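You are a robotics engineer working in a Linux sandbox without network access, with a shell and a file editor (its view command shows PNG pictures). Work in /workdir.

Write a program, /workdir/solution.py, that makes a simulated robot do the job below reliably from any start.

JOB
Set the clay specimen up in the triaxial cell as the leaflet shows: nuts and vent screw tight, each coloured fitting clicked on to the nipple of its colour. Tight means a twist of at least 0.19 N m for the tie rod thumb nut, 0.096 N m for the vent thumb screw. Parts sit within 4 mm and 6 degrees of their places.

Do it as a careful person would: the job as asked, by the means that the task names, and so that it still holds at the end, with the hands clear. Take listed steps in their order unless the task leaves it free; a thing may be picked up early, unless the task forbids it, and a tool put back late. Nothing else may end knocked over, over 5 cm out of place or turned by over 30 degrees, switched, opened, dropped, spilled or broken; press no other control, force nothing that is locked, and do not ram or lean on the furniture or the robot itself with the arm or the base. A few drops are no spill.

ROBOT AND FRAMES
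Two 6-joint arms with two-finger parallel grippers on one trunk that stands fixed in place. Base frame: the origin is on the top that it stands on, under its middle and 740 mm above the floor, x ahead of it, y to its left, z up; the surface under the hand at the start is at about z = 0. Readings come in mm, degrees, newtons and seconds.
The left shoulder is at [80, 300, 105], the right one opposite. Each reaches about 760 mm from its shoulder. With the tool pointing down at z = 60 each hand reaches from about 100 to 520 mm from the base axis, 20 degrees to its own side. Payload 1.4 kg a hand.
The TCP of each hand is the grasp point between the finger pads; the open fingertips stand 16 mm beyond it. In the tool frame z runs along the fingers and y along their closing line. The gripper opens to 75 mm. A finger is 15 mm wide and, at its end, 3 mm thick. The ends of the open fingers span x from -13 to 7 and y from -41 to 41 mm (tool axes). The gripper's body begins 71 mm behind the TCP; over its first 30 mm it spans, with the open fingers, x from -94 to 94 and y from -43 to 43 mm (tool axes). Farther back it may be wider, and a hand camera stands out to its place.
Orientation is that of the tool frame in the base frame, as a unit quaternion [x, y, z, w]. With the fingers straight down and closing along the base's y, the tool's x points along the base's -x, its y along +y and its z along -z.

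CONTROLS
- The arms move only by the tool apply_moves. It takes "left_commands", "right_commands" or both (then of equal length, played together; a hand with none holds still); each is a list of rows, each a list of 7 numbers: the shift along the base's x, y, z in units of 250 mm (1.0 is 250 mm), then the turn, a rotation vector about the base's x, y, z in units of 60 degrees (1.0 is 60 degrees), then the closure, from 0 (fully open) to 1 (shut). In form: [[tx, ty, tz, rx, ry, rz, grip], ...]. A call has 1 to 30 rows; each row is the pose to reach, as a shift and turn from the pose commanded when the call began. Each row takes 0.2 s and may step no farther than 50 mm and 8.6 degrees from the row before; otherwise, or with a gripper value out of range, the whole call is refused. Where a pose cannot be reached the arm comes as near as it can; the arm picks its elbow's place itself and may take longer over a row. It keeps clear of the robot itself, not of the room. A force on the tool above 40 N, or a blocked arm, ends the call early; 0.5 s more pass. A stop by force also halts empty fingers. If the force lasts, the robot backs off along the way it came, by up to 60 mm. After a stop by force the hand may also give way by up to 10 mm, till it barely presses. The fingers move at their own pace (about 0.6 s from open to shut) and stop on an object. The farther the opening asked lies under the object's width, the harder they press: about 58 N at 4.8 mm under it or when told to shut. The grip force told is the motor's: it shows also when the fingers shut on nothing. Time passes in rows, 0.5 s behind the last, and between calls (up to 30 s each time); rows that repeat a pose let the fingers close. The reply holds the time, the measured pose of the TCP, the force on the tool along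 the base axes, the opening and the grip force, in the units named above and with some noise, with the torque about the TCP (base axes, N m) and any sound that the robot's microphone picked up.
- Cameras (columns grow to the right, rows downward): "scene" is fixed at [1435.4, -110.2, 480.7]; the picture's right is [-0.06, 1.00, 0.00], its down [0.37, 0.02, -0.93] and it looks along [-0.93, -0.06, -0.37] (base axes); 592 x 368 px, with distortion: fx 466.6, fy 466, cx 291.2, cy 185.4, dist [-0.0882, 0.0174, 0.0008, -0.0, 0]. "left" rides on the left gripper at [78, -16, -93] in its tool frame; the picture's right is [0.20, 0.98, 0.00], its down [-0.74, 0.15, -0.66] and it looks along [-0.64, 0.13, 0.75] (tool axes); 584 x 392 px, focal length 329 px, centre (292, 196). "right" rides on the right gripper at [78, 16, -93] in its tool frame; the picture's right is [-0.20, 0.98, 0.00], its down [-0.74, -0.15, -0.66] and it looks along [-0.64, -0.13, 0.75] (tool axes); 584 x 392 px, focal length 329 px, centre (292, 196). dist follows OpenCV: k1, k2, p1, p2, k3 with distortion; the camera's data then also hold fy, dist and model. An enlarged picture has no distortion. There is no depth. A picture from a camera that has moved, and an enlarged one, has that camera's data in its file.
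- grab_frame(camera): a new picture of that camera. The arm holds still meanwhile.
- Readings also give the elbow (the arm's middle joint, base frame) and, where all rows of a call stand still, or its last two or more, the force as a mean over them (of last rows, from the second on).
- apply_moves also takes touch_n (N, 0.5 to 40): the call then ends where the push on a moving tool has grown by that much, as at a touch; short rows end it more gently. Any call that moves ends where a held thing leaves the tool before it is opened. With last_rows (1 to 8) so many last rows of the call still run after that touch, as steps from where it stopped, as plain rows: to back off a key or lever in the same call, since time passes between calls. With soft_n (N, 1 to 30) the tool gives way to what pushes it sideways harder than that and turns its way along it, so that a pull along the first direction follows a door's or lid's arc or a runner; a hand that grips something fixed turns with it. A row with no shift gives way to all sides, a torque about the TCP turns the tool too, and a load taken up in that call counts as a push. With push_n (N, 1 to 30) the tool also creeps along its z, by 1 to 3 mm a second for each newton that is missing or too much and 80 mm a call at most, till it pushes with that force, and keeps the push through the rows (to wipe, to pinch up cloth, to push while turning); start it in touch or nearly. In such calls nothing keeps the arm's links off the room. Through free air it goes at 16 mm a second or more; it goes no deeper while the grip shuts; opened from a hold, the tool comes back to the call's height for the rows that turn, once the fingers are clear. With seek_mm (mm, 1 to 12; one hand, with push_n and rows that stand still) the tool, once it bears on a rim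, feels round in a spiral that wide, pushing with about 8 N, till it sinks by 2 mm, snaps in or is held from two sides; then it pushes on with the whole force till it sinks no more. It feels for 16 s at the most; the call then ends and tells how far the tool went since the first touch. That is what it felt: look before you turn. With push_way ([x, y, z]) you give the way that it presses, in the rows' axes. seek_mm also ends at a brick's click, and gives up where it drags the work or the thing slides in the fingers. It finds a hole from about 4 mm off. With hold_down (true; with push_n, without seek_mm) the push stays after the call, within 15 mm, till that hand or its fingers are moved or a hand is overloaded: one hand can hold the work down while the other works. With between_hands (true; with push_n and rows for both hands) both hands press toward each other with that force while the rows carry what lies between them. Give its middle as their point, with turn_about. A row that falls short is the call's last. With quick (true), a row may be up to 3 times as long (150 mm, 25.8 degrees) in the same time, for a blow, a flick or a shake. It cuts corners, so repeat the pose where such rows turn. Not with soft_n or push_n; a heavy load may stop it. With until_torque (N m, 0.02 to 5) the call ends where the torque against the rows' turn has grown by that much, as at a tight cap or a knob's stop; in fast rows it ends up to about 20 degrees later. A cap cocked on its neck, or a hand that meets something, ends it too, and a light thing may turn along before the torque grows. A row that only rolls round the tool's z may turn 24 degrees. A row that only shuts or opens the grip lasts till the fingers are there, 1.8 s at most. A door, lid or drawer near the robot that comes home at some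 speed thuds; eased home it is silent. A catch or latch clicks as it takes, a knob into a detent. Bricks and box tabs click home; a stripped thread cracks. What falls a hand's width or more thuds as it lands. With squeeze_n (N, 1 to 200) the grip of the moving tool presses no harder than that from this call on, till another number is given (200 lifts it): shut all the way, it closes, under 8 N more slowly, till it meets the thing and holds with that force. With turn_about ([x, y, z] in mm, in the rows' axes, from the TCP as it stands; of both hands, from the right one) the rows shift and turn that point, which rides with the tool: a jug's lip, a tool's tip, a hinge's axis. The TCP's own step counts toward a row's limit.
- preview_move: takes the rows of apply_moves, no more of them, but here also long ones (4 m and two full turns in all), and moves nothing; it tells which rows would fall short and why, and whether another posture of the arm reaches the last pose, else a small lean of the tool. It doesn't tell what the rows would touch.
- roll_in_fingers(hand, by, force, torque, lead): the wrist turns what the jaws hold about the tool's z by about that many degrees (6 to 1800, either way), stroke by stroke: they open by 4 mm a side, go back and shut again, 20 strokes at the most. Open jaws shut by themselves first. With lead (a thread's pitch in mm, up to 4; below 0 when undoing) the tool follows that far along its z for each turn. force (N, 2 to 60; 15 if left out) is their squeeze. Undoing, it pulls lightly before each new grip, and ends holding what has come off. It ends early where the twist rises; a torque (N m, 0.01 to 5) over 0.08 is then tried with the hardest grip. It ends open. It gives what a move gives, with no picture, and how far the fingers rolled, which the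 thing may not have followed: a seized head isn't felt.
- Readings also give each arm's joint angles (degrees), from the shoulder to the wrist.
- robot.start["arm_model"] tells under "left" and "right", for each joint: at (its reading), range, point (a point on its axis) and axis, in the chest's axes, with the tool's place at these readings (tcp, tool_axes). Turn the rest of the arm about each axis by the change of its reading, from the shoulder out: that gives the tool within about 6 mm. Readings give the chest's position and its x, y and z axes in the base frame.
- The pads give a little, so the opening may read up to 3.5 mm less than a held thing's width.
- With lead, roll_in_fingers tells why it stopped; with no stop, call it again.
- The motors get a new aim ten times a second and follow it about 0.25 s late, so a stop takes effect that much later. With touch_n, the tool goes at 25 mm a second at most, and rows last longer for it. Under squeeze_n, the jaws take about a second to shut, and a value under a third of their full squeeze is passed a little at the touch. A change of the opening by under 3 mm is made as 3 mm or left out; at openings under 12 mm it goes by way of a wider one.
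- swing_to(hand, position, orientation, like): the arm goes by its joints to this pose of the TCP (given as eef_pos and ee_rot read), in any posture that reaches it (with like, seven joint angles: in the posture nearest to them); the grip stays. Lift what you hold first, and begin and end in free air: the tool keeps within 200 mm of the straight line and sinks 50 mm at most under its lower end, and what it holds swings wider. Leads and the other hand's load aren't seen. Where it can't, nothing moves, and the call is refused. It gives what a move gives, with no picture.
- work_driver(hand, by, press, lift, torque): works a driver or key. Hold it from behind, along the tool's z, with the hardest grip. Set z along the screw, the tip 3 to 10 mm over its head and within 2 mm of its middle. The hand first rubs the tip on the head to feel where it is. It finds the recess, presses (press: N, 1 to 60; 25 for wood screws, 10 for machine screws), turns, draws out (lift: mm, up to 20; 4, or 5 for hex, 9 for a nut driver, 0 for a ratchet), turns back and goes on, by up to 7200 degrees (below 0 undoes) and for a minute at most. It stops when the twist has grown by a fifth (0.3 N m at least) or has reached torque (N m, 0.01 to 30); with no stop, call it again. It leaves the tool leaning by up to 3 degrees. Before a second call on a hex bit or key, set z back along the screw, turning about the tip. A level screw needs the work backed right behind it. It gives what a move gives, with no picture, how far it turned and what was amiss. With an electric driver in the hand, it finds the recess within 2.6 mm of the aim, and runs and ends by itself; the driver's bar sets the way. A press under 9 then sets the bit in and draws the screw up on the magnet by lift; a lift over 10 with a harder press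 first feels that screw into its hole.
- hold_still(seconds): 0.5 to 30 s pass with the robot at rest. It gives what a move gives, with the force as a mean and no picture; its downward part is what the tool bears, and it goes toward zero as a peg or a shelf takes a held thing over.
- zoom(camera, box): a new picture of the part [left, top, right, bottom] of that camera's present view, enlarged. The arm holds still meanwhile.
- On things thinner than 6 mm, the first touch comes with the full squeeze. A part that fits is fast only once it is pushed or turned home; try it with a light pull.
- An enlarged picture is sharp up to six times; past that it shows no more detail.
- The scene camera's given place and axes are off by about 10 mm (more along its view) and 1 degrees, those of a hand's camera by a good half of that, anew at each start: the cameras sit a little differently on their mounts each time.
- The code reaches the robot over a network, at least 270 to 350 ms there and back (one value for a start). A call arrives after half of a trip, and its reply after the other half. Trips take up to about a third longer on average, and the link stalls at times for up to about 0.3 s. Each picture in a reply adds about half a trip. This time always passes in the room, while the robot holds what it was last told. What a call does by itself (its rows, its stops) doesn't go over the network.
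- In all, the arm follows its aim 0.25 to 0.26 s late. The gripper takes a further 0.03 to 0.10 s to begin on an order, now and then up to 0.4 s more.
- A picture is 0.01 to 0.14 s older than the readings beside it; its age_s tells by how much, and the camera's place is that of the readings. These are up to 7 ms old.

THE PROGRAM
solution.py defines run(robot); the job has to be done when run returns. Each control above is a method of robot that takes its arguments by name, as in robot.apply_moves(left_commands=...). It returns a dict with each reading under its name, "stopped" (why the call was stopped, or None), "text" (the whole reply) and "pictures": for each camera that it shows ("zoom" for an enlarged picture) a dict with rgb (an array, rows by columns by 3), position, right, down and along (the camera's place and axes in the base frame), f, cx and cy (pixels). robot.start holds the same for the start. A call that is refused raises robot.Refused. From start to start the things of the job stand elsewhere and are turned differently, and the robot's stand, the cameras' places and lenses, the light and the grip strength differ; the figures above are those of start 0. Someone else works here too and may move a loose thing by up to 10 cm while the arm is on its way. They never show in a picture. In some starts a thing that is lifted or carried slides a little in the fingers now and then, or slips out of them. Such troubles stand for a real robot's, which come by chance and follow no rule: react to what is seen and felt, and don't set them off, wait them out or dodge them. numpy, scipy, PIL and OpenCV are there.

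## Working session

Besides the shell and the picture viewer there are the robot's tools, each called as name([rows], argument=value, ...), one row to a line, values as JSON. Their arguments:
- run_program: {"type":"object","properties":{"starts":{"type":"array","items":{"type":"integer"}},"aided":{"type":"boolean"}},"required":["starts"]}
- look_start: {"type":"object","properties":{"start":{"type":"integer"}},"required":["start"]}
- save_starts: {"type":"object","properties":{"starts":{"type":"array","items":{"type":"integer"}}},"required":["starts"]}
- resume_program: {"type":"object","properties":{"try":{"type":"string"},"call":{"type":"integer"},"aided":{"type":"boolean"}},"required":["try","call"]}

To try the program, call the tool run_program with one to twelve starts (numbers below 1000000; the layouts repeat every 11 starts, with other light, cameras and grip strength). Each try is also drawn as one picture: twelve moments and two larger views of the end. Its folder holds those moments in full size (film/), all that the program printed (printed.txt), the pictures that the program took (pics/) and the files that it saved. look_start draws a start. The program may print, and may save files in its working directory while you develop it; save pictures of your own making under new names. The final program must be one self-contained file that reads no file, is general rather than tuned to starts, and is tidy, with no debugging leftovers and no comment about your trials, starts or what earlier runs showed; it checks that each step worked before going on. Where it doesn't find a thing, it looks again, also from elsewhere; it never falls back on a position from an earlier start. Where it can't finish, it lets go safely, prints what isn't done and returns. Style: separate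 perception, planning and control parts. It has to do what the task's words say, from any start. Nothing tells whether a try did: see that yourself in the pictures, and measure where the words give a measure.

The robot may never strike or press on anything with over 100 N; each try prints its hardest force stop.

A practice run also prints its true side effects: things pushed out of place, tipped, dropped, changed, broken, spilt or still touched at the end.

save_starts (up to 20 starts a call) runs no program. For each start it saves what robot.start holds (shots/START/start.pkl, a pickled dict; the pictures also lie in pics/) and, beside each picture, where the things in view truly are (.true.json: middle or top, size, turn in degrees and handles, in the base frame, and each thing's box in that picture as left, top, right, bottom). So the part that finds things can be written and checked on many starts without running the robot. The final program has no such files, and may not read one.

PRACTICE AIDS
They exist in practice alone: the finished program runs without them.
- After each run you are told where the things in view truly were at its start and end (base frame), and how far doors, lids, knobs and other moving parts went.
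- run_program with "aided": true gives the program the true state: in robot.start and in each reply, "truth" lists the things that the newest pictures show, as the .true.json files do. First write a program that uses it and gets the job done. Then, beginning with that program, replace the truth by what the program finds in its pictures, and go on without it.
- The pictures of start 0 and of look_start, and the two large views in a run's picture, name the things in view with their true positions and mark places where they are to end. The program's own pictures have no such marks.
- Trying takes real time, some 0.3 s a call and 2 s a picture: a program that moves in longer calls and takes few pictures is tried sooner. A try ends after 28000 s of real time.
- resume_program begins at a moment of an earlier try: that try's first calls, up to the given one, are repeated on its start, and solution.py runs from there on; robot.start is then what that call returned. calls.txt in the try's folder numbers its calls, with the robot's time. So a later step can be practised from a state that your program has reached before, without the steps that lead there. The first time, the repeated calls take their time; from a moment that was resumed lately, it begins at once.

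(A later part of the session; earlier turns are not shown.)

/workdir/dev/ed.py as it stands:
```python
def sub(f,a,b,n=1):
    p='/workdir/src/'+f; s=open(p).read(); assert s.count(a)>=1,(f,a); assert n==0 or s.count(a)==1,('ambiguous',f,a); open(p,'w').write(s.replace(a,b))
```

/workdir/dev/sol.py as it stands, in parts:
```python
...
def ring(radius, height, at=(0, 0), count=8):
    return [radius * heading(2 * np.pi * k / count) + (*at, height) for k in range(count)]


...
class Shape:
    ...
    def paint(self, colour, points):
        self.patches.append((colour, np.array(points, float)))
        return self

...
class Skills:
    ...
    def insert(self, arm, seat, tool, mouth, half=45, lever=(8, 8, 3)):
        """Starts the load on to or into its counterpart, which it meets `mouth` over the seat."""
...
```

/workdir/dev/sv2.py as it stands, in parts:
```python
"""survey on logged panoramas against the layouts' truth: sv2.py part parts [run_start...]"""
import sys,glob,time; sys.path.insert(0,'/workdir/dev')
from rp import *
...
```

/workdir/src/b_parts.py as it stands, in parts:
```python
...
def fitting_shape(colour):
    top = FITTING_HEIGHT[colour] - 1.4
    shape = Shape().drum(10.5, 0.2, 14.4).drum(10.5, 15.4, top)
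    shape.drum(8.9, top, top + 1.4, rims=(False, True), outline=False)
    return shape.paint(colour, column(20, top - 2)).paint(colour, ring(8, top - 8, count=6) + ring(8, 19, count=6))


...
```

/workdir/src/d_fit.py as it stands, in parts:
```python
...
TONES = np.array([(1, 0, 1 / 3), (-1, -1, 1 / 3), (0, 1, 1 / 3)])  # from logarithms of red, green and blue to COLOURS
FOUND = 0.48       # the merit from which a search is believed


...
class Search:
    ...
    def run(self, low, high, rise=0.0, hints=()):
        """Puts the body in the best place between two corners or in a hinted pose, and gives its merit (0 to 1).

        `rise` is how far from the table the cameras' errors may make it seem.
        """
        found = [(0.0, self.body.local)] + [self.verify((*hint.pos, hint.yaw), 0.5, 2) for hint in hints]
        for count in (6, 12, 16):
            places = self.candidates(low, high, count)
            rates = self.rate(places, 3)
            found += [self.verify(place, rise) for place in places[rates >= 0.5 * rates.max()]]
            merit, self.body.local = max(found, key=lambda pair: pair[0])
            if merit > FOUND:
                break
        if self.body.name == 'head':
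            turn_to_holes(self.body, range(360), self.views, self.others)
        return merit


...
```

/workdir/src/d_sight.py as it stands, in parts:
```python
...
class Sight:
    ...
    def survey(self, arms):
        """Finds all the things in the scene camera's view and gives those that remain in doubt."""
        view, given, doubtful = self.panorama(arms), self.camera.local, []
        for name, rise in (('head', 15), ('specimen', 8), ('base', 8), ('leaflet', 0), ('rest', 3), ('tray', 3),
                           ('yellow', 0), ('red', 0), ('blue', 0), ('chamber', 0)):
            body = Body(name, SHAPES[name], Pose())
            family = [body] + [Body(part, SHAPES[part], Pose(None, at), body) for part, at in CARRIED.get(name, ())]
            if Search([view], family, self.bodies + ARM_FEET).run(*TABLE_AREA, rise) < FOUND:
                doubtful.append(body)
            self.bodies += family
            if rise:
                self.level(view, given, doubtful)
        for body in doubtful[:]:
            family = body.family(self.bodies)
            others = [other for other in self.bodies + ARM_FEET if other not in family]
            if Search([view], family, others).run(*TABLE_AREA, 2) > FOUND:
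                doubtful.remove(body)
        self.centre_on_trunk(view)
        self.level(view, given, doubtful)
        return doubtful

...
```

View /workdir/v/a.png

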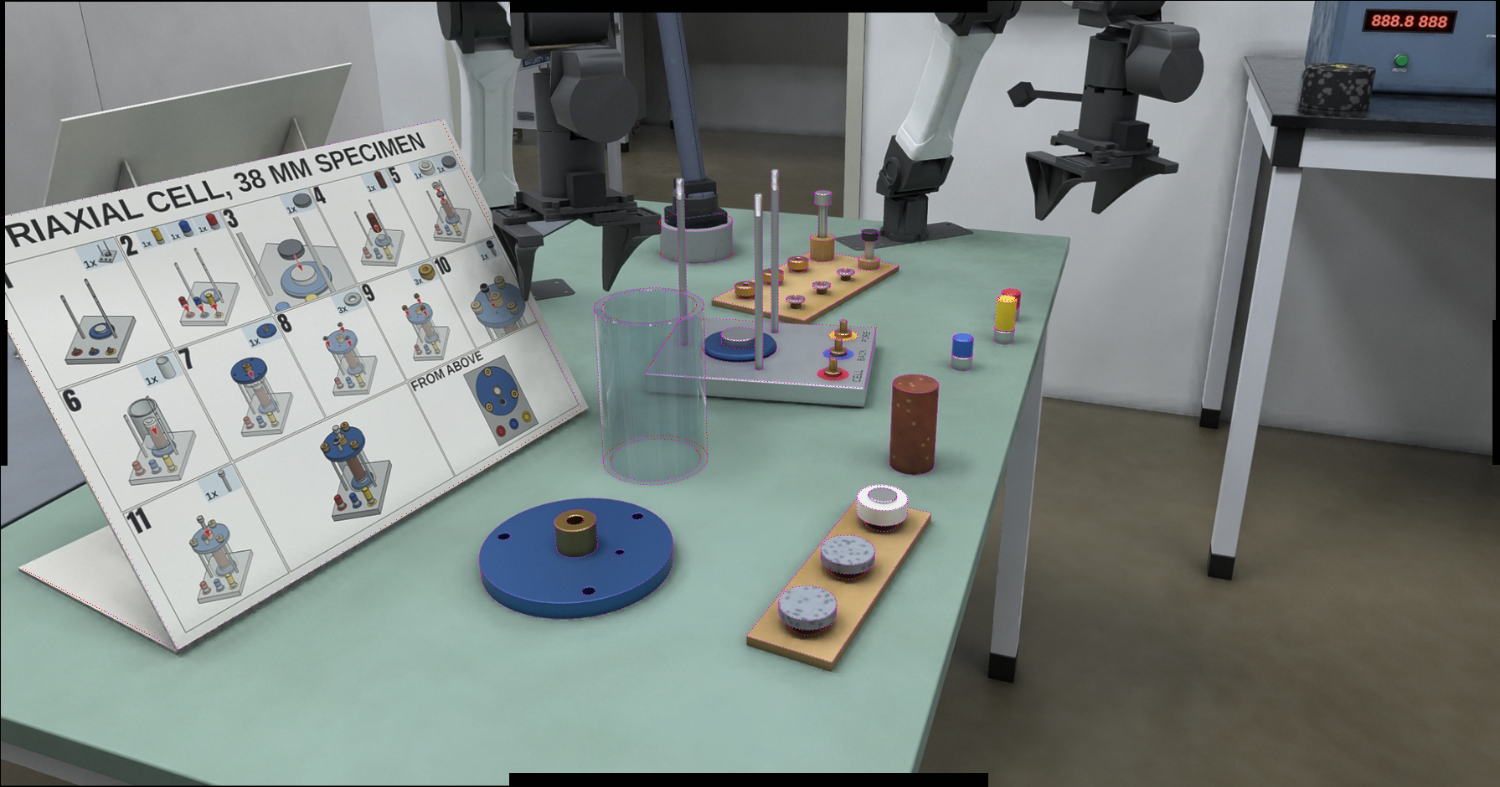

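```bash
cd /workdir; export OMP_NUM_THREADS=1; cat > /tmp/e3.py <<'E'
import sys; sys.path.insert(0,'/workdir/dev')
from ed import sub
sub('d_sight.py',"""('base', 8), ('leaflet', 0), ('rest', 3), ('tray', 3),
                           ('yellow', 0)""","""('base', 8), ('rest', 3), ('tray', 3), ('leaflet', 0),
                           ('yellow', 0)""")
sub('d_fit.py',"""            if merit > FOUND:
                break""","""            if merit > SURE:
                break""")
sub('d_fit.py',"""FOUND = 0.48       # the merit from which a search is believed
""","""LIKELY, FOUND, SURE = 0.3, 0.48, 0.68  # the merits from which a search is followed up, believed and ended
""")
sub('b_parts.py',"""paint(colour, ring(8, top - 8, count=6) + ring(8, 19, count=6))""","""paint(colour, ring(8, top - 2, count=6) + ring(8, 19, count=6))""")
E
python3 /tmp/e3.py; python3 dev/build.py; (timeout 570 python3 dev/sv2.py 0 2 > /tmp/o0 2>&1 & timeout 570 python3 dev/sv2.py 1 2 > /tmp/o1 2>&1; wait); cat /tmp/o0 /tmp/o1 | awk 'NF>5' | cut -c1-150; cat /tmp/o0 /tmp/o1 | wc -l
```

```text
340 14s [-2.  2.] ['red'] red:0.42 
354 13s [-1.  9.]   OFF ram [ 0. -9.]
358 18s [-2. -1.] ['red'] yellow:0.57 red:0.13 OFF red [ 330. -235.]
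120 23s [-0. -0.]   YAW leaflet 119 OFF leaflet [-266.  621.]
221 23s [-2.  2.] ['chamber'] chamber:0.46 
337 21s [-2.  1.]  head:0.55 yellow:0.55 
43
```

```bash
cd /workdir; cat src/i_skills.py
```

```text
# =====================================================================================
# Control: picking, placing, fitting and screwing
# =====================================================================================
class Skills:
    """What the two arms can do, by the planner's choices and checked by sight and touch."""

    def __init__(self, robot):
        self.left, self.right = Arm(robot, 'left'), Arm(robot, 'right')
        self.sight = Sight(robot)
        self.plan = Planner(self.sight.bodies, (self.left, self.right))
        self.eye = None  # the left arm, while its camera watches the cell from the side

    def travel(self, arm, goal, margin=16, pace=36):
        """Takes an arm to a posture, round the things and the other arm."""
        for _ in range(3):
            if self.plan.surroundings(arm).gap(arm.posture, 10) < (4 if arm.load else 9):
                arm.line(raised(arm.pose, 5, 14))
        arm.forget()
        route, other = self.plan.route(arm, goal, margin), self.left if arm is self.right else self.right
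        if route is None and np.abs(other.posture - self.plan.aside(other)).max() > 5:
            self.stand_aside(other)
            route = self.plan.route(arm, goal, margin)
        if route is None:
            raise Trouble(f'there is no free way for the {arm.side} arm')
        self.eye = None if arm is self.eye else self.eye
        arm.resync()
        arm.follow(route, pace - 20 * arm.weight, hold=1)

    def go(self, arm, pose):
        arm.forget()
        self.travel(arm, arm.posture_for(pose))

    def stand_aside(self, arm):
        self.travel(arm, self.plan.aside(arm), 30, 42)

    def watch(self, point):
        """Has the left hand's camera watch a point from the side, where it can."""
        posture = None if self.eye else self.plan.side_view(self.left, point)
        if posture is not None:
            try:
                self.left.grip(FULL_OPENING, hold=1)
                self.travel(self.left, posture, 25)
            except Trouble:
                return self.stand_aside(self.left)
            self.left.pause(1.5)
            self.sight.place_hand(self.left)
            self.eye = self.left

    def stop_watching(self):
        if self.eye:
            self.stand_aside(self.eye)

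    def look(self, arm, point, half, target=None, doubt=STANDING):
        arm.pause(0.7)
        watched = self.eye and self.eye is not arm and point[2] > 150
        return self.sight.look(arm, point, half, target, doubt, self.eye if watched else None)

    def find_again(self, arm, body):
        """Looks for a body from one viewpoint after another, first nearby and then all over the table."""
        last, base = body.pose.pos * (1, 1, 0), self.plan.named('base').pose.pos
        self.stop_watching()
        if arm.load is None:
            arm.grip(FULL_OPENING, hold=1)
        for point, turn, reach in ((last, 0, 130), (last, 50, 170), (last, -50, 170), (base, 0, None), (base, 50, None)):
            for posture in self.plan.viewpoints(arm, point, (turn, turn / 2), (0,))[:1]:
                self.travel(arm, posture, 25)
            arm.pause(0.7)
            if self.sight.search(arm, body, reach, self.plan.arms):
                return
        raise Trouble(f'the {body.name} is not to be seen anywhere')

    def fetch(self, arm, body, choose):
        """Picks a body up by the grip that `choose` plans, and gives the goal that was planned with it."""
        self.stop_watching()
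        for attempt in range(4):
            if attempt or body.lost:
                self.find_again(arm, body)
            _, grip, goal = choose()
            if grip and self.pick(arm, grip):
                return goal
            if not grip and (body.tipped or attempt and HOLDS[body.name].lift):
                self.make_handy(arm, body)
        raise Trouble(f'the {body.name} could not be gripped')

    def make_handy(self, arm, body):
        """Has either arm move a part that has strayed to where this one can use it."""
        places = self.plan.handy_places(arm, body)
        _, grip, place, helper = max(((*self.plan.grip(helper, body, places, True), helper) for helper in self.plan.arms),
                                     key=lambda choice: choice[0] * (2 if choice[-1] is arm else 1))
        try:
            if grip and self.pick(helper, grip):
                self.stand(helper, place)
        finally:
            if helper.load:
                self.put_back(helper)
            if helper is not arm:
                self.stand_aside(helper)

    def pick(self, arm, grip):
        taken, lift = self.close_on(arm, grip), HOLDS[grip.body.name].lift
        if taken and lift:
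            arm.line(raised(arm.pose, 0, lift), 10, hold=1)
            self.check_hold(arm)
        return taken

    def close_on(self, arm, grip):
        body, hold = grip.body, HOLDS[grip.body.name]
        arm.grip(hold.opening, hold=2)
        self.go(arm, grip.tool(1))
        doubt = level_spread(body, (2.5, 2.5, 0.3), 1.5)
        point = grip.point if body.shape.extent > 75 else body.middle
        if not self.look(arm, point, np.clip(body.shape.extent + 25, 45, 90), body, doubt):
            return False
        arm.follow(arm.postures([grip.tool(share) for share in (0.9, 0.7, 0.5, 0.3, 0.1)]), 8)
        if arm.settle(grip.tool()) < 4:
            arm.grip(0, hold.squeeze, hold=6)
            if max(hold.width - 4.5, 1.2) < arm.opening < hold.width + 2:
                arm.take(body, grip.point)
                return True
            arm.grip(hold.opening)
        arm.line(grip.tool(1))
        return False

    def check_hold(self, arm):
        """Looks how the load lies in the fingers."""
        self.sight.in_hand(arm)
        shift, turn = apart(arm.grasp.local, arm.first_grasp)
        if shift > 10 or turn > 20:
            raise BadHold(f'the {arm.load.name} has slid far in the fingers')

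    def way_to(self, arm, seat):
        """A function that gives the tool's pose with the load a given way above and before its seat."""
        azimuth = self.plan.azimuth(arm, seat)
        return lambda up, back=0.0: seat.tool(arm.held, azimuth, back, up)

    def lower(self, arm, tool, within=4.0):
        """Sets the load down from a few millimetres up, and takes its weight off the arm."""
        arm.line(tool(7), 6)
        arm.settle(tool(6))
        for up in np.arange(4.5, -3, -1.5):
            arm.steer(tool(up), 0.4 * (up > 2))
            if up < 2 and arm.miss(tool(up))[2] < -2.5:
                break
        self.bear_down(arm, tool, 1.5, within)

    @staticmethod
    def bear_down(arm, tool, force, within=4.0):
        """Presses the load on to its seat. Fingertips that reach below it may land there first."""
        arm.press(tool(max(-arm.miss(tool(0))[2] - 1.5, 0)), force)
        proud = -arm.miss(tool(0))[2]
        if proud > within + max(arm.load.pose.pos[2] - arm.pose(CORNER)[2], 0):
            raise Trouble(f'the {arm.load.name} does not go down on its seat')
        arm.weight = 0.0
        arm.press(tool(proud - 1), 0)

    @staticmethod
    def release(arm, seat, spread_by=12.0):
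        """Opens the fingers from a load that is on its seat."""
        body = arm.part_with(seat.parent)
        body.place(seat.landing(body.pose))
        arm.grip(arm.width + spread_by)
        return body

    @staticmethod
    def rise_from(arm, body):
        arm.line(raised(arm.pose, 0, body.shape.bounds[1][2] - HOLDS[body.name].low + 20), 10)

    def leave(self, arm, seat, height=0.0):
        """Lets go of a load that its guide holds this high over its seat, and lifts the hand clear."""
        body = self.release(arm, seat, 14)
        body.place(upright(seat.pose.pos + height * UP, body.pose.yaw))
        self.rise_from(arm, body)
        return body

    def stand(self, arm, seat, within=14.0):
        """Stands the load on the table, whose height is less sure far from the cell."""
        tool = self.way_to(arm, seat)
        self.go(arm, tool(24))
        self.sight.in_hand(arm)
        self.lower(arm, tool, within)
        self.rise_from(arm, self.release(arm, seat, 18))

    def put_back(self, arm):
        """Takes the load back to its holder, or else to where it came from or to a free place."""
        body, seats = arm.load, []
        if HOLDS[body.name].depth:
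            with suppress(Trouble):
                self.put_in_holder(arm)
        else:
            seats = [arm.origin] * (not isinstance(arm.origin, Bed)) + self.plan.parking(arm, body, 2)
        for seat in seats + [arm.origin] * isinstance(arm.origin, Bed):
            if arm.load:
                with suppress(Trouble):
                    self.stand(arm, seat)

    def put_in_holder(self, arm):
        home, depth = arm.load.home, HOLDS[arm.load.name].depth
        holder = Seat(home.local, home.parent, way=((0, 0), (0, depth + 24)))
        tool = self.way_to(arm, holder)
        self.go(arm, tool(depth + 17))
        self.sight.in_hand(arm)
        self.insert(arm, holder, tool, depth)
        self.descend(arm, tool, 0)
        self.bear_down(arm, tool, 1.5)
        self.leave(arm, holder)

    def stack(self, arm, seat):
        """Takes the load in between two rods, sets it down and draws the hand out again."""
        tool, rails = self.way_to(arm, seat), np.array([-60.0, 0, -60])
        self.go(arm, tool(11, 85))
        self.check_hold(arm)
        arm.settle(tool(10, 85), 1.5)
        self.insist(self.look(arm, seat.pose.pos - 45 * ahead(arm.pose), 95), 'the cell')
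        for back in (85, 85, *range(80, -1, -8)):
            arm.steer(tool(10, back), point=rails)
        self.insist(self.look(arm, seat.pose.pos + 10 * UP, 60), 'the cell')
        self.lower(arm, tool)
        start = arm.pose
        body = self.release(arm, seat, HOLDS[arm.load.name].width + 2.5 - arm.width)
        for back, up in ((2, 3), (5, 6), (9, 9), (15, 12), (22, 15), (30, 18), (40, 18), (50, 18)):
            arm.steer(raised(start, back, up))
        arm.line(raised(start, 105, 22))
        return body

    def insert(self, arm, seat, tool, mouth, half=45, lever=(8, 8, 3)):
        """Starts the load on to or into its counterpart, which it meets `mouth` over the seat."""
        def sunk():
            miss = arm.miss(tool(mouth))
            return miss[2] > 2.2 and norm(miss[:2]) < 3.5

        for _ in range(4):
            for up in (10, 8, 8):
                arm.steer(tool(mouth + up), lever=lever)
            self.insist(self.look(arm, seat.pose.pos + (mouth + 5) * UP, half), 'the cell')
            for up in (7, 6, 5, 4, 3, 2, 1, 0, -1, -2, -3, -4.5, -6):
                arm.steer(tool(mouth + up), 0.4 * (up > 1), lever)
                self.check_free(arm, tool(mouth + up))
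                if up < -2 and sunk():
                    return
            if self.feel_for_hole(arm, tool(mouth), sunk, 0.8 if seat.keyed else 6):
                return
            arm.line(tool(mouth + 12), 6, hold=2)
            if arm.load.name in THREADS and arm.miss(tool(mouth + 12))[2] > 8:
                return  # its thread holds it
        raise Trouble(f'the {arm.load.name} does not go on')

    @staticmethod
    def check_free(arm, pose):
        if norm(arm.miss(pose)) > 15:
            raise Trouble(f'the {arm.load.name} is caught on its way down')

    @staticmethod
    def feel_for_hole(arm, pose, sunk, twist):
        """Rubs the load round in widening circles, turning it to and fro, till it sinks."""
        for radius in (0, 1.5, 2.5, 3.5, 4.5):
            arm.play([arm.pressing(pose.turned(twist * DEG * np.sin(3 * angle) * UP, pose(arm.point))
                                   .shifted(radius * heading(angle)), 2.0) for angle in np.linspace(0, 2 * np.pi, 19)])
            if sunk():
                return True
        return False

    @staticmethod
    def descend(arm, tool, to, step=6.0, lever=(8, 8, 3)):
        """Slides the load down along what guides it."""
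        arm.push, start = np.zeros(6), -arm.miss(tool(0))[2]
        for up in np.linspace(start, to, 2 + int(abs(start - to) / step))[1:]:
            arm.steer(tool(up), 0, lever)

    @staticmethod
    def click(arm, tool):
        """Presses the load home with harder and harder pushes, and tries it with a light pull."""
        arm.heard = ''
        for force in (16, 21, 26, 31, 37, 44):
            with suppress(Stopped):
                arm.press(tool(2), 10)
                light, rows = (arm.aim, arm.push), arm.paced([arm.pressing(tool(2), force)], 25)
                arm.push = light[1]
                arm.play(rows + rows[-1:] * 2 + rows[-2::-1] + [light[0]])
            heard = 'snap' in arm.heard or 'click' in arm.heard
            if heard:
                break
        risen = 0.0 if heard else np.inf
        with suppress(Stopped):
            arm.press(tool(0), 0)
            arm.press(tool(0), -3, hold=2)
            risen = -arm.miss(tool(0))[2]
            arm.press(tool(0), 0)
        if risen > (6 if heard else 1.5):
            raise Trouble(f'the {arm.load.name} fitting does not click on')

    @staticmethod
    def swing(arm, body, tilt, start, end, step, force=0.0):
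        """Aims that turn the hand about a screw's axis from one azimuth to another."""
        corner = body.pose.pos + HOLDS[body.name].low * UP
        azimuths = np.linspace(start, end, 1 + int(np.ceil(abs(end - start) / step)))[1:]
        arm.bias = np.zeros(6)
        return [arm.pressing(tool_at(corner, azimuth, tilt), force) for azimuth in azimuths]

    def straddle(self, arm, body):
        """Brings the open fingers round a screw, at the start of its widest stroke, which it gives."""
        arc = self.plan.arc(arm, body)
        if arc is None:
            raise Trouble(f'there is no room to turn the {body.name}')
        grip = Grip(body, arc[2], arc[0])
        arm.grip(HOLDS[body.name].width + 13, hold=2)
        self.go(arm, grip.tool(0.8))
        self.gauge(arm, body)
        arm.follow(arm.postures([grip.tool(share) for share in (0.7, 0.5, 0.3, 0.1)]), 8)
        arm.settle(grip.tool(), 1.2)
        return arc

    def gauge(self, arm, body):
        self.insist(self.look(arm, body.middle, 45, body, spread((0.3, 0.3, 1.5), 0)), f'the {body.name}')

    def run_down(self, arm, body, seat, leave):
        """Turns a screw down, stroke by stroke, till it is `leave` millimetres from its seat."""
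        tilt, low, high = self.straddle(arm, body)
        width, drop = HOLDS[body.name].width, THREADS[body.name].pitch * (high - low) / 360
        pinch, stalls = 2.8, 0
        while stalls < 4:
            height = body.pose.pos[2] - seat.pose.pos[2]
            strokes = min(4, int((height - leave) / drop + 0.5))
            if strokes < 1:
                return self.rise_from(arm, body)
            for done in range(0, strokes, 2):
                count = min(strokes - done, 2)
                turn, back = (self.swing(arm, body, tilt, *ends, 22) for ends in ((high, low), (low, high)))
                rows = back[-1:] + turn + turn[-1:] * 2 + back + back[-1:]
                closures = [closure_for(width - pinch)] * (len(turn) + 2) + [closure_for(width + 13)] * (len(back) + 2)
                arm.play(rows * count, closures * count, quick=True)
                body.local = body.local.shifted(-count * drop * UP)
            self.gauge(arm, body)
            if height - (body.pose.pos[2] - seat.pose.pos[2]) < 0.3 * strokes * drop:
                if height < 1.2:
                    return self.rise_from(arm, body)
                pinch, stalls = pinch + 0.6, stalls + 1
        raise Trouble(f'the {body.name} does not run down its thread')

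    def tighten(self, arm, body):
        """Turns a screw till the robot stops for the twist that it takes; tells whether it was tight from the first."""
        (tilt, low, high), thread = self.straddle(arm, body), THREADS[body.name]
        for stroke in range(12):
            arm.grip(0, thread.squeeze, hold=5)
            try:
                rows = self.swing(arm, body, tilt, high, low, 6)
                arm.play(rows + rows[-1:], until_torque=thread.tight + TWIST_TO_SPARE)
            except Stopped as stop:
                if 'torque' in str(stop):
                    return stroke == 0 and abs(wrap(bearing(ahead(arm.pose)) - high * DEG)) < 20 * DEG
                raise
            finally:
                arm.grip(HOLDS[body.name].width + 13, hold=2)
            arm.play(self.swing(arm, body, tilt, low, high, 7.5))
        raise Trouble(f'the {body.name} does not get tight')

    @staticmethod
    def insist(seen, what):
        if not seen:
            raise Trouble(f'{what} is not seen where it should be')
```

```bash
cd /workdir; cat src/g_tasks.py src/g_plan.py
```

```text
# =====================================================================================
# Planning: grips, places and viewpoints (azimuths and tilts in degrees)
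# =====================================================================================
CORNER = np.array([6.2, 0.0, 15.4])  # of the pads, in the tool's frame: the lowest point of a tilted hand
PAD_MIDDLE = np.array([0.0, 0.0, 10.0])
AZIMUTHS = np.arange(-180, 180, 6.0)
STROKE = 114.0


def tool_at(point, azimuth, tilt):
    """The tool's pose with the pads' corner at a point."""
    return Pose(aim(azimuth, tilt), point) @ Pose(None, -CORNER)


def ahead(tool):
    """The level direction in which the fingers point."""
    return unit(np.cross(tool.rot[:, 1], UP))


def raised(tool, back, up):
    return tool.shifted(UP * up - back * ahead(tool))


def best_spots(spots, merit, count):
    """The spots of the most merit that lie well apart."""
    for _ in range(count):
        spot = spots[merit.argmax()]
        merit = np.where(np.linalg.norm(spots - spot, axis=1) < 50, -np.inf, merit)
        yield spot


class Grip(NamedTuple):
    """One way of gripping a body."""
    body: Body
    azimuth: float
    tilt: float
    side: int = 0

    @property
    def point(self):
        hold = HOLDS[self.body.name]
        if self.body.tipped:
            waist = self.body.pose(hold.waist * UP)
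            return waist + max(self.body.footprint[2] + 10 - waist[2], 0) * UP
        return self.body.pose(hold.at) + hold.low * UP + self.side * hold.off * heading((self.azimuth + 90) * DEG)

    @property
    def held(self):
        return self.tool().inverse() @ self.body.pose

    def tool(self, share=0.0):
        """The tool's pose at the grip, or this share of the way out to where it looks from.

        A glass rim is looked at from higher up, as it is taken for a line of the room when it is seen edge on.
        """
        shape = self.body.shape
        if self.body.tipped:
            return Pose(aim(self.azimuth, self.tilt), self.point + 45 * share * UP) @ Pose(None, -PAD_MIDDLE)
        clear = max(32 if shape.opaque else 58, shape.bounds[1][2] - HOLDS[self.body.name].low + 16)
        return raised(tool_at(self.point, self.azimuth, self.tilt), 15 * share, clear * share)


class Seat(Frame):
    """Where a part's foot is to go.

    `way` lists points (back, up) of its way in. A `keyed` part has to be turned as the seat is.
    `gate` is the direction from the seat's x axis in which the hand has to come in between the rods.
    """

    def __init__(self, local, parent=None, way=((0, 0), (0, 30)), keyed=False, gate=None):
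        super().__init__(local, parent)
        self.way, self.keyed, self.gate = way, keyed, gate

    def azimuths(self, held):
        if self.keyed:
            return [(self.pose.yaw + bearing(held.inverse().rot[:, 1])) / DEG - 90]
        return AZIMUTHS if self.gate is None else [self.pose.yaw / DEG + self.gate]

    def tool(self, held, azimuth, back=0.0, up=0.0):
        """The tool's pose that has the part upright on its way to the seat."""
        choices, hand = self.azimuths(held), held.inverse()
        azimuth = choices[0] if len(choices) == 1 else azimuth
        return raised(upright(self.pose.pos, (azimuth + 90) * DEG - bearing(hand.rot[:, 1])) @ hand, back, up)

    def landing(self, pose):
        """Where a part comes to rest that is let go in this pose."""
        return upright((*pose.pos[:2], self.pose.pos[2]), pose.yaw)


class Bed(Seat):
    """Where a part is to be laid on its side."""

    def __init__(self, local):
        super().__init__(local, keyed=True)

    def tool(self, held, azimuth, back=0.0, up=0.0):
        hand = held.inverse()
        poses = [self.pose @ upright((0, 0, 0), side * DEG - bearing(hand.rot[:, 1])) @ hand for side in (90, -90)]
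        return min(poses, key=lambda pose: pose.axis[2]).shifted(up * UP)

    def landing(self, pose):
        return self.pose


class BadHold(Trouble):
    """The load has to be put down and gripped anew."""


class Planner:
    """Chooses how the arms go about a step. It moves nothing."""

    def __init__(self, bodies, arms):
        self.bodies, self.arms = bodies, arms
        self.table, self.parked = None, []

    def named(self, name):
        return next(body for body in self.bodies if body.name == name)

    def mark_table(self):
        """The table reaches at least as far as the arms and the things that stand on it."""
        points = np.vstack([*(body.pose(body.shape.skin) for body in self.bodies),
                            *(arm_root(arm.side) * (1, 1, 0) for arm in self.arms)])
        self.table = ConvexHull(points[points[:, 2] < 10, :2]).equations

    def inland(self, points):
        return -(points[..., :2] @ self.table[:, :2].T + self.table[:, 2]).max(axis=-1)

    def clearance(self, points, without):
        return np.min([body.shape.distance(body.pose.inverse()(points)) for body in self.bodies if body not in without],
                      axis=0)

    def space(self, arm, opening, without=(), by_hand=()):
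        """The room for the hand alone, as if the other arm were away."""
        return Space(arm.model, [body for body in self.bodies if body not in without], opening, by_hand=by_hand)

    def surroundings(self, arm, more=(), by_load=()):
        """The room for the arm as it is, with its load."""
        things = [body for body in self.bodies if arm.load not in body.chain()]
        return Space(arm.model, [*things, *more], arm.opening, arm.load and (arm.load.shape, arm.held), (), by_load)

    def route(self, arm, goal, margin):
        """A way to a posture, past the other arm, or None."""
        space = self.surroundings(arm, [body for other in self.arms if other is not arm
                                        for body in (other.palm, *other.links)])
        if space.gap(goal, 30) < self.surroundings(arm).gap(goal, 30):
            return None
        return space.route(arm.posture, goal, margin) or space.route(arm.posture, goal, margin / 2)

    def seat_space(self, arm, body, seat):
        without = [body] + (seat.parent.family(self.bodies) if seat.gate is not None else [])
        return self.space(arm, HOLDS[body.name].width + 10, without, [None, seat.parent])

    @staticmethod
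    def way_in(space, seat, held):
        """The ease and the azimuth of the best way to a seat."""
        return max((space.ease(seat.tool(held, azimuth, *point) for point in seat.way), azimuth)
                   for azimuth in seat.azimuths(held))

    def azimuth(self, arm, seat):
        ease, azimuth = self.way_in(self.seat_space(arm, arm.load, seat), seat, arm.held)
        if ease < 0 and len(seat.azimuths(arm.held)) > 1:
            raise BadHold(f'the {arm.load.name} cannot go to its seat as it is held')
        return azimuth

    @staticmethod
    def possible_grips(body, anyhow):
        """Lists of grips that hold a body alike.

        A part on its side is gripped with the camera on top, so that it is held as if it had stood.
        `anyhow` allows grips that serve only to put a part down elsewhere.
        """
        hold, along, lean = HOLDS[body.name], bearing(body.pose.axis) / DEG, body.pose.lean / DEG
        if not body.tipped:
            return [[Grip(body, azimuth, tilt, side) for azimuth in AZIMUTHS]
                    for tilt in hold.tilts + (25, 10) * anyhow for side in ((1, -1) if hold.off else (0,))]
        if not anyhow:
            return [[Grip(body, along, tilt - lean)] for tilt in (42, 46, 50, 52, 54, 56, 58)]
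        if lean > 150:
            return [[Grip(body, azimuth, tilt) for azimuth in AZIMUTHS[::3]] for tilt in (44, 47, 50, -32, -35)]
        return [[Grip(body, azimuth, tilt) for azimuth in (along, along + 180)] for tilt in (0, 15, -15, 30, -30, 42)]

    def grips(self, arm, body, anyhow=False):
        """Lists of like grips that the arm can take on a body, with their ease, which is less if the view is barred."""
        hold = HOLDS[body.name]
        space = self.space(arm, hold.opening, by_hand=[None, body, body.parent])

        def rate(grip):
            ease, eye, lift = space.ease(map(grip.tool, (0, 1))), arm.camera.local.pos, hold.lift * UP
            if ease > 0:
                gap = space.sight_gap(grip.tool()(eye) + lift, grip.point + lift, 10)
                ease *= max(space.sight_gap(grip.tool(1)(eye), grip.point, gap) / 10, 0.15)
            return ease, grip

        for grips in self.possible_grips(body, anyhow):
            yield sorted((pair for pair in map(rate, grips) if pair[0] > 0), key=lambda pair: -pair[0])

    def grip(self, arm, body, seats, anyhow=False):
        """The ease, the grip and the seat with which a body is best brought to one of the seats."""
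        best, spaces = (0.0, None, None), [self.seat_space(arm, body, seat) for seat in seats]
        for rated in self.grips(arm, body, anyhow):
            for rank, (seat, space) in enumerate(zip(seats, spaces)):
                for taking, grip in rated if seat.keyed else rated[:1]:
                    if taking * 0.9 ** rank > best[0]:
                        giving = self.way_in(space, seat, grip.held)[0]
                        ease = min(taking, giving) * (0.9 + 0.1 * max(taking, giving)) * 0.9 ** rank
                        best = max(best, (ease, grip, seat), key=lambda choice: choice[0])
            if best[0] > 0.72:
                break
        return best

    def parking(self, arm, body, count=6):
        if body.name == 'pad':
            return [Seat(Pose(None, (x, 56, PLATE_TOP)), self.named('base')) for x in (58, -58)]
        return self.free_spots(arm, body, count)

    def free_spots(self, arm, body, count):
        """Free places on the table, the one that is least in the arm's way first."""
        radius, _, height = body.shape.bounds[1]
        root, base, rest = arm_root(arm.side) * (1, 1, 0), self.named('base').pose, self.named('rest').pose
        pulled = rest.shifted(130 * unit(root - rest.pos))
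        goals = [base.pos, base(70 * heading(30 * DEG))]
        if body.name != 'head':
            goals += [*pulled([(90, 0, 0), (-90, 0, 0)]), *rest([(70, 0, 0), (0, 0, 0)]),
                      *(other.pose.pos for other in (self.named('head'), *self.parked) if other is not body)]
        lanes = np.vstack([np.linspace(goal, goal + unit(root - goal) * min(150 + 3 * height, norm(root - goal)), 25)
                           for goal in np.multiply(goals, (1, 1, 0))])
        spots = grid(np.arange(150, 750, 15), np.arange(-500, 400, 15), 0)
        reach = np.linalg.norm(spots - root, axis=1)
        merit = (np.minimum(self.clearance(spots + 4 * UP, [body]) - radius, 50) * 2
                 + np.minimum(np.linalg.norm(spots[:, None] - lanes, axis=2).min(axis=1) - radius, 80) * 2
                 - np.abs(reach - 490) / 4 - np.linalg.norm(spots - body.pose.pos, axis=1) / 30)
        merit[self.inland(spots) < radius - 10] = -np.inf
        return [Seat(upright(spot)) for spot in best_spots(spots, merit, count)]

    def stopovers(self, arm, body, seat):
        """Places on the table in which a keyed body is turned well for its seat, the best first."""
        start, rated = body.pose, []
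        for spot in self.parking(arm, body, 3):
            for yaw in np.arange(-90, 61, 15):
                body.place(upright(spot.pose.pos, seat.pose.yaw + yaw * DEG))
                rated.append((self.grip(arm, body, [seat])[0], Seat(body.pose, keyed=True)))
        body.place(start)
        return [stop for ease, stop in sorted(rated, key=lambda pair: -pair[0]) if ease > 0.3]

    def handy_places(self, arm, body):
        """Free places on the table from which the arm picks a strayed part up well, the best first.

        One that stands on its head is laid down a little short of level, as the hand cannot tilt farther there.
        """
        if not body.tipped:
            return self.free_spots(arm, body, 6)
        start, rated, root = body.pose, [], arm_root(arm.side) * (1, 1, 0)
        spots = grid(np.arange(150, 560, 15), np.arange(-450, 451, 15), 0)
        merit = (np.minimum(self.clearance(spots + 4 * UP, [body]), 85) + np.minimum(self.inland(spots), 25) * 1.5
                 - np.maximum(np.abs(np.linalg.norm(spots - root, axis=1) - 350) - 60, 0)
                 - np.maximum(SIDE_SIGN[arm.side] * spots[:, 1], 0))
        for spot in best_spots(spots, merit, 6):
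            for turn in (80, 100, 120, -80, -100, -120):
                place = upright(spot, bearing(spot - root) + turn * DEG)
                body.place(place @ resting(body.shape, LEANS[body.name][0]))
                bed = Bed(place @ resting(body.shape, 100) if start.lean > 150 * DEG else body.pose)
                rated.append((self.reach(arm, body), bed))
        body.place(start)
        return [bed for ease, bed in sorted(rated, key=lambda pair: -pair[0])[:20] if ease > 0.1]

    def reach(self, arm, body):
        """The ease of the best grip on a body."""
        return max((rated[0][0] for rated in self.grips(arm, body) if rated), default=0.0)

    def hook(self, arm, rest):
        """The tool's poses that put the held ram behind the rest and swing its near end in, and where that ends."""
        start, pad = rest.pose, self.named('pad')
        swung = [start.turned(turn * DEG * UP, start((-75, 0, 0))) for turn in range(0, 43, 3)]
        for count in range(3, len(swung) - 1):
            rest.place(swung[count])
            if self.reach(arm, pad) > 0.45:
                break
        rest.place(start)

        def tool(point, azimuth, lean):
            foot = point + np.sin(lean * DEG) * (6 * UP + 6 * heading(azimuth * DEG)) - UP
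            return Seat(upright(foot)).tool(arm.held, azimuth).turned(lean * DEG * heading((azimuth - 90) * DEG), foot)

        space, behind = self.surroundings(arm, by_load=[None, rest]), start((86, -45, 0))
        ways = grid(bearing(behind - arm_root(arm.side)) / DEG + np.arange(-12, 28, 3), np.arange(0, 37, 3))
        ease, *way = max((space.ease([tool(behind, *way)]) * (1 - way[1] / 100), *way) for way in ways)
        if ease < 0:
            raise Trouble('the disc rest is too far off')
        return [tool(behind, *way)] + [tool(pose((86, -36, 0)), *way) for pose in swung[:count + 2]], swung[count]

    def slide(self, arm, rest, goals, worth=lambda: 1.0):
        """The grip and the goal for sliding the rest to one of the goals, the earlier the better.

        `worth` rates a goal while the rest stands there.
        """
        start, family, post = rest.pose, rest.family(self.bodies), Pose(None, HOLDS['rest'].at)
        grips = sorted((pair for rated in self.grips(arm, rest) for pair in rated), key=lambda pair: -pair[0])
        space, best = self.space(arm, HOLDS['rest'].width, family, [None]), (0.0, None, None)
        for rank, goal in enumerate(goals):
            keen = 1 - 0.5 * rank / len(goals)
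            if not grips or best[0] > 0.75 * grips[0][0] * keen:
                break
            path = [between(start @ post, goal @ post, share) @ post.inverse() for share in (1, 0.5, 0.25, 0.75)]
            if self.clearance(np.vstack([pose(rest.shape.skin) for pose in path]), family).min() < 12:
                continue
            rest.place(goal)
            keen *= worth()
            rest.place(start)
            for taking, grip in grips:
                if taking * keen > best[0] * 1.05:
                    ease = min(taking, space.ease(pose @ grip.held.inverse() for pose in path)) * keen
                    best = max(best, (ease, grip, goal), key=lambda choice: choice[0])
        return best

    def slide_in(self, arm, rest):
        """A slide of the rest that brings all that it carries into easy reach."""
        root, loads = arm_root(arm.side) * (1, 1, 0), rest.family(self.bodies)[1:]
        way = unit(rest.pose.pos - root)
        reach = max(far for far in range(450, 760, 5)
                    if arm.model.room(arm.model.solve(tool_at(root + far * way + 17 * UP, bearing(way) / DEG, 49))) > 8)
        post, ends = rest.pose(HOLDS['rest'].at), np.array([(90, 0, 0), (-90, 0, 0)])
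        goals = [rest.pose.turned(UP * turn * DEG, post).shifted((x, y, 0))
                 for x, y, turn in grid(np.arange(-210, 1, 15), np.arange(-120, 121, 20), np.arange(-48, 49, 12))]
        goals = [goal for goal in goals if self.inland(goal(ends)).min() > 10
                 and max(norm((goal(load.local.pos) - root)[:2]) for load in loads) < reach]
        goals.sort(key=lambda goal: np.linalg.norm(goal(ends) - rest.pose(ends), axis=1).sum())

        def worth():
            space = self.space(arm, HOLDS['disc'].opening, by_hand=[None, rest, *loads])
            return min(max(space.ease(map(Grip(load, bearing(way) / DEG + turn, tilt).tool, (0, 1)))
                           for turn, tilt in grid(np.arange(-45, 46, 15), (43, 46, 49))) for load in loads)

        return self.slide(arm, rest, goals, worth)

    def slide_back(self, arm, rest, home):
        """A slide of the rest to where it stood, or as near to that as the arm gets."""
        inward, post = unit((arm_root(arm.side) - home.pos) * (1, 1, 0)), home(HOLDS['rest'].at)
        goals = [home.turned(UP * turn * DEG, post).shifted(short * inward)
                 for short, turn in grid(np.arange(0, 46, 5), (0, 8, -8, 16))]
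        goals = sorted((goal for goal in goals if apart(goal, home)[0] < 40), key=lambda goal: np.dot(apart(goal, home), (1, 1)))
        return self.slide(arm, rest, goals)

    def arc(self, arm, body):
        """The tilt and the two azimuths between which the hand has room to turn a screw."""
        hold, best = HOLDS[body.name], (0.0, None)
        space, corner = self.space(arm, hold.width + 12, [body]), body.pose.pos + hold.low * UP
        for tilt in range(46, 25, -4):
            eases = [space.ease(tool_at(corner - drop * UP, azimuth, tilt) for drop in (7, -2, -30)) for azimuth in AZIMUTHS]
            for steps in range(5, int(STROKE / 6) + 1):
                least = np.min([np.roll(eases, -k) for k in range(steps + 1)], axis=0)
                merit, first = steps * min(least.max(), 0.25), AZIMUTHS[least.argmax()]
                best = max(best, (merit + 0.1 * least.max(), (tilt, first, first + 6 * steps)), key=lambda choice: choice[0])
        return best[1]

    def free_turn(self, arm, pose, axis):
        """Angles through which the hand can turn its load clockwise from a pose."""
        space, turns = self.space(arm, arm.opening, [arm.load]), [0.0]
        while turns[-1] > -90 and space.ease(
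                raised(pose.turned((turns[-1] - 6) * DEG * UP, axis), 0, up) for up in (0, 32)) > 0.1:
            turns.append(turns[-1] - 6)
        return turns

    def viewpoints(self, arm, point, turns=(-50, -25, 0, 25, 50), rolls=(-35, 0, 35)):
        """Postures, well clear of everything, from which the hand camera looks at a point."""
        space, mount, found = self.space(arm, FULL_OPENING), arm.camera.local, []
        for distance, tilt, turn, roll in grid((260, 340), (0, 12, 24, 36), turns, rolls):
            rot = aim(bearing(point - arm_root(arm.side)) / DEG + turn, tilt) @ rot_z(roll * DEG)
            pose = Pose(rot, point - rot @ mount(distance * unit([0, -0.25, 1])))
            posture = arm.model.solve(pose)
            if arm.model.room(posture) > 12 and space.gap(posture, 45) > 40 and SIDE_SIGN[arm.side] * pose.pos[1] < 150:
                found.append(posture)
        return found

    def calibration(self, arm, count=6):
        """The viewpoints of the base that tell the most about the arm's errors."""
        postures = self.viewpoints(arm, self.named('base').pose((0, -20, 50)))
        slopes = [arm.model.predict(posture, arm.model.factors(posture))[1] for posture in postures]
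        covariance, chosen = arm.model.covariance, []
        while slopes and len(chosen) < count:
            doubts = [rows @ covariance @ rows.T + ArmModel.SCATTER for rows in slopes]
            best = int(np.argmax(np.linalg.det(doubts)))
            rows = slopes.pop(best)
            covariance = covariance - covariance @ rows.T @ np.linalg.solve(doubts[best], rows @ covariance)
            chosen.append(postures.pop(best))
        return chosen

    def side_view(self, arm, point):
        """A posture from which the hand camera sees a point across the other arm's way of looking."""
        space, mount, best = self.space(arm, FULL_OPENING), arm.camera.local, (-np.inf, None)
        for side, height, turn, tilt in grid(np.arange(75, 131, 10), (-40, 0, 40), (0, 15, 30), np.arange(26, 57, 6)):
            rot = aim(side + 180 + turn, tilt)
            tool = Pose(rot, point + 340 * heading(side * DEG) + height * UP - rot @ mount.pos)
            across, down, along = (tool @ mount).inverse()(point)
            posture = arm.model.solve(tool)
            merit = min(arm.model.room(posture), 12) / 6 - abs(side - 95) / 30 - abs(across / along) + height / 200
            if merit > best[0] and -0.45 < down / along < -0.12 and arm.model.room(posture) > 4 and space.gap(posture, 40) > 30:
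                best = (merit, posture)
        return best[1]

    def aside(self, arm):
        """A posture in which the arm is out of the way."""
        space, sign = self.space(arm, FULL_OPENING), -SIDE_SIGN[arm.side]
        postures = [arm.model.solve(Pose(aim(sign * turn, 35), arm_root(arm.side) + 290 * heading(sign * turn * DEG) + 190 * UP))
                    for turn in (45, 30, 15, 0)]
        return max(postures, key=lambda posture: space.gap(posture, 70))


# =====================================================================================
# Planning: clearances and paths
# =====================================================================================
FINGERS = {sign: finger_shape(sign) for sign in (1, -1)}
PALMS = {side: palm_shape(side) for side in SIDE_SIGN}
LINKS = [Shape().drum(55, -55, length + 55) for length in (UPPER_ARM, norm(FOREARM), WRIST_DROP)]
FULL_OPENING = 75.0
LINK_RADIUS, OWN_RADIUS = 39.0, 62.0


class Space:
    """The room that one arm has among the bodies, with a given opening and load.

    `load` is a shape and its pose in the tool's frame. The hand may touch the bodies in
    `by_hand` and the load those in `by_load` (None there stands for the table).
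    """

    def __init__(self, model, bodies, opening, load=None, by_hand=(), by_load=()):
        self.model, self.by_hand = model, by_hand
        self.movers = [(FINGERS[sign], Pose(None, (0, sign * opening / 2, 0)), by_hand) for sign in FINGERS]
        self.movers.append((PALMS[model.side], Pose(), ()))
        if load:
            self.movers.append((*load, by_load))
        self.bodies = [(body, body.pose.inverse(), body.pose(body.shape.skin)) for body in bodies]
        self.tops = [skin[:, 2].max() for _, _, skin in self.bodies]
        self.middles = np.array([body.middle for body in bodies])
        self.extents = np.array([body.shape.extent for body in bodies])

    def hand_gap(self, tool, limit):
        """How near the hand and its load come to anything, if it is nearer than the limit."""
        for shape, local, allowed in self.movers:
            pose = tool @ local
            points, back = pose(shape.skin), pose.inverse()
            if None not in allowed:
                limit = min(limit, points[:, 2].min())
            apart = np.linalg.norm(self.middles - pose(shape.middle), axis=1) - self.extents - shape.extent
            for i in np.flatnonzero(apart < limit):
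                body, inverse, skin = self.bodies[i]
                if body not in allowed:
                    limit = min(body.shape.gap(inverse(points), limit), shape.gap(back(skin), limit))
        return limit

    def sight_gap(self, eye, point, limit):
        """How near a line of sight comes to anything that the hand may not touch."""
        line = np.linspace(eye, point + 22 * unit(eye - point), 14)
        near = np.linalg.norm(self.middles - line[7], axis=1) - self.extents < norm(eye - point) / 2 + limit
        for body, inverse, _ in (self.bodies[i] for i in np.flatnonzero(near)):
            if body not in self.by_hand:
                limit = body.shape.gap(inverse(line), limit)
        return limit

    def gap(self, joints, limit):
        tool, (root, shoulder, elbow, bend, wrist, _), axes = self.model.chain(joints)
        knee = elbow + np.cross(bend - elbow, axes[2]) / 10
        ends = ((shoulder, elbow, 6), (elbow - 10 * axes[2], elbow + 10 * axes[2], 2), (knee, bend, 9),
                (bend, wrist, 3), (wrist, wrist + 50 * unit(np.cross(axes[2], bend - wrist)), 2))
        links = np.vstack([np.linspace(*end) for end in ends])
        near = min(limit + LINK_RADIUS, links[:, 2].min())
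        lowest = links[:, 2].min()
        for (body, inverse, _), top in zip(self.bodies, self.tops):
            if top > lowest - near:
                near = body.shape.gap(inverse(links), near)
        near -= LINK_RADIUS
        if joints[2] > 110:
            own = np.vstack([np.linspace(root * (1, 1, 0), root, 4), np.linspace(shoulder, elbow, 9)])
            near = PALMS[self.model.side].gap(tool.inverse()(own), near + OWN_RADIUS) - OWN_RADIUS
        return self.hand_gap(tool, near)

    def ease(self, poses):
        """How freely the arm takes all these poses: about 1 at best, and under 0 if it cannot."""
        room, gap, postures = 18.0, 16.0, []
        for pose in poses:
            postures.append(self.model.solve(pose))
            room = min(room, self.model.room(postures[-1]) - 1)
            if room < 0:
                return -1.0
        for joints in postures:
            gap = self.gap(joints, gap)
            if gap < 2:
                return -1.0
        room, gap = room / 18, (gap - 2) / 14
        twisted = max(abs(joints[4] - 90) / 250 + abs(joints[5]) / 500 for joints in postures)
        return min(room, gap) * (0.8 + 0.1 * (room + gap) - twisted)

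    def sweep(self, a, b):
        """About how far any part of the hand moves between two postures."""
        return float(np.abs(b - a) @ (600, 600, 520, 330, 260, 150)) * DEG

    def passable(self, a, b, margin):
        """Whether the straight way between two postures keeps the margin that each posture needs."""
        length, done = max(self.sweep(a, b), 1e-6), 0.0
        while done < length:
            joints = a + (b - a) * done / length
            gap, needed = self.gap(joints, 90), margin(joints)
            if gap < needed:
                return False
            done += max(gap - needed / 2, 5)
        return True

    def route(self, start, goal, wanted):
        """Postures that lead from start to goal in straight steps, or None.

        The margin grows from what there is at the two ends to the wanted one.
        """
        ends = [(end, self.gap(end, wanted + 1) - 1) for end in (start, goal)]

        def margin(joints):
            return min(wanted, *(gap + 0.08 * self.sweep(joints, end) for end, gap in ends))

        if self.passable(start, goal, margin):
            return [start, goal]
        chance = np.random.default_rng(0)
        trees = [[[start]], [[goal]]]
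        for turn in range(600):
            own, other = trees[turn % 2], trees[1 - turn % 2]
            wish = start + (goal - start) * chance.uniform(-0.2, 1.2)
            wish = wish + chance.normal((0, -14, -5, 0, 0, 0), (15, 15, 15, 20, 15, 25)) * (1 + turn / 200)
            wish = np.clip(wish, JOINT_LOW + (8, 8, 20, 8, 8, 8), JOINT_HIGH - 8)
            branch = min(own, key=lambda path: self.sweep(path[-1], wish))
            step = branch[-1] + (wish - branch[-1]) * min(1, chance.uniform(60, 400) / self.sweep(branch[-1], wish))
            too_high = self.model.chain(step)[0].pos[2] > 500
            if too_high or self.gap(step, 50) < wanted or not self.passable(branch[-1], step, margin):
                continue
            own.append(branch + [step])
            facing = min(other, key=lambda path: self.sweep(path[-1], step))
            if self.passable(step, facing[-1], margin):
                path = own[-1] + facing[::-1]
                return self.straighten(path[::-1] if turn % 2 else path, margin)
        return None

    def straighten(self, path, margin):
        if len(path) <= 2:
            return path
        last = next((i for i in range(len(path) - 1, 1, -1) if self.passable(path[0], path[i], margin)), 1)
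        return [path[0]] + self.straighten(path[last:], margin)
```

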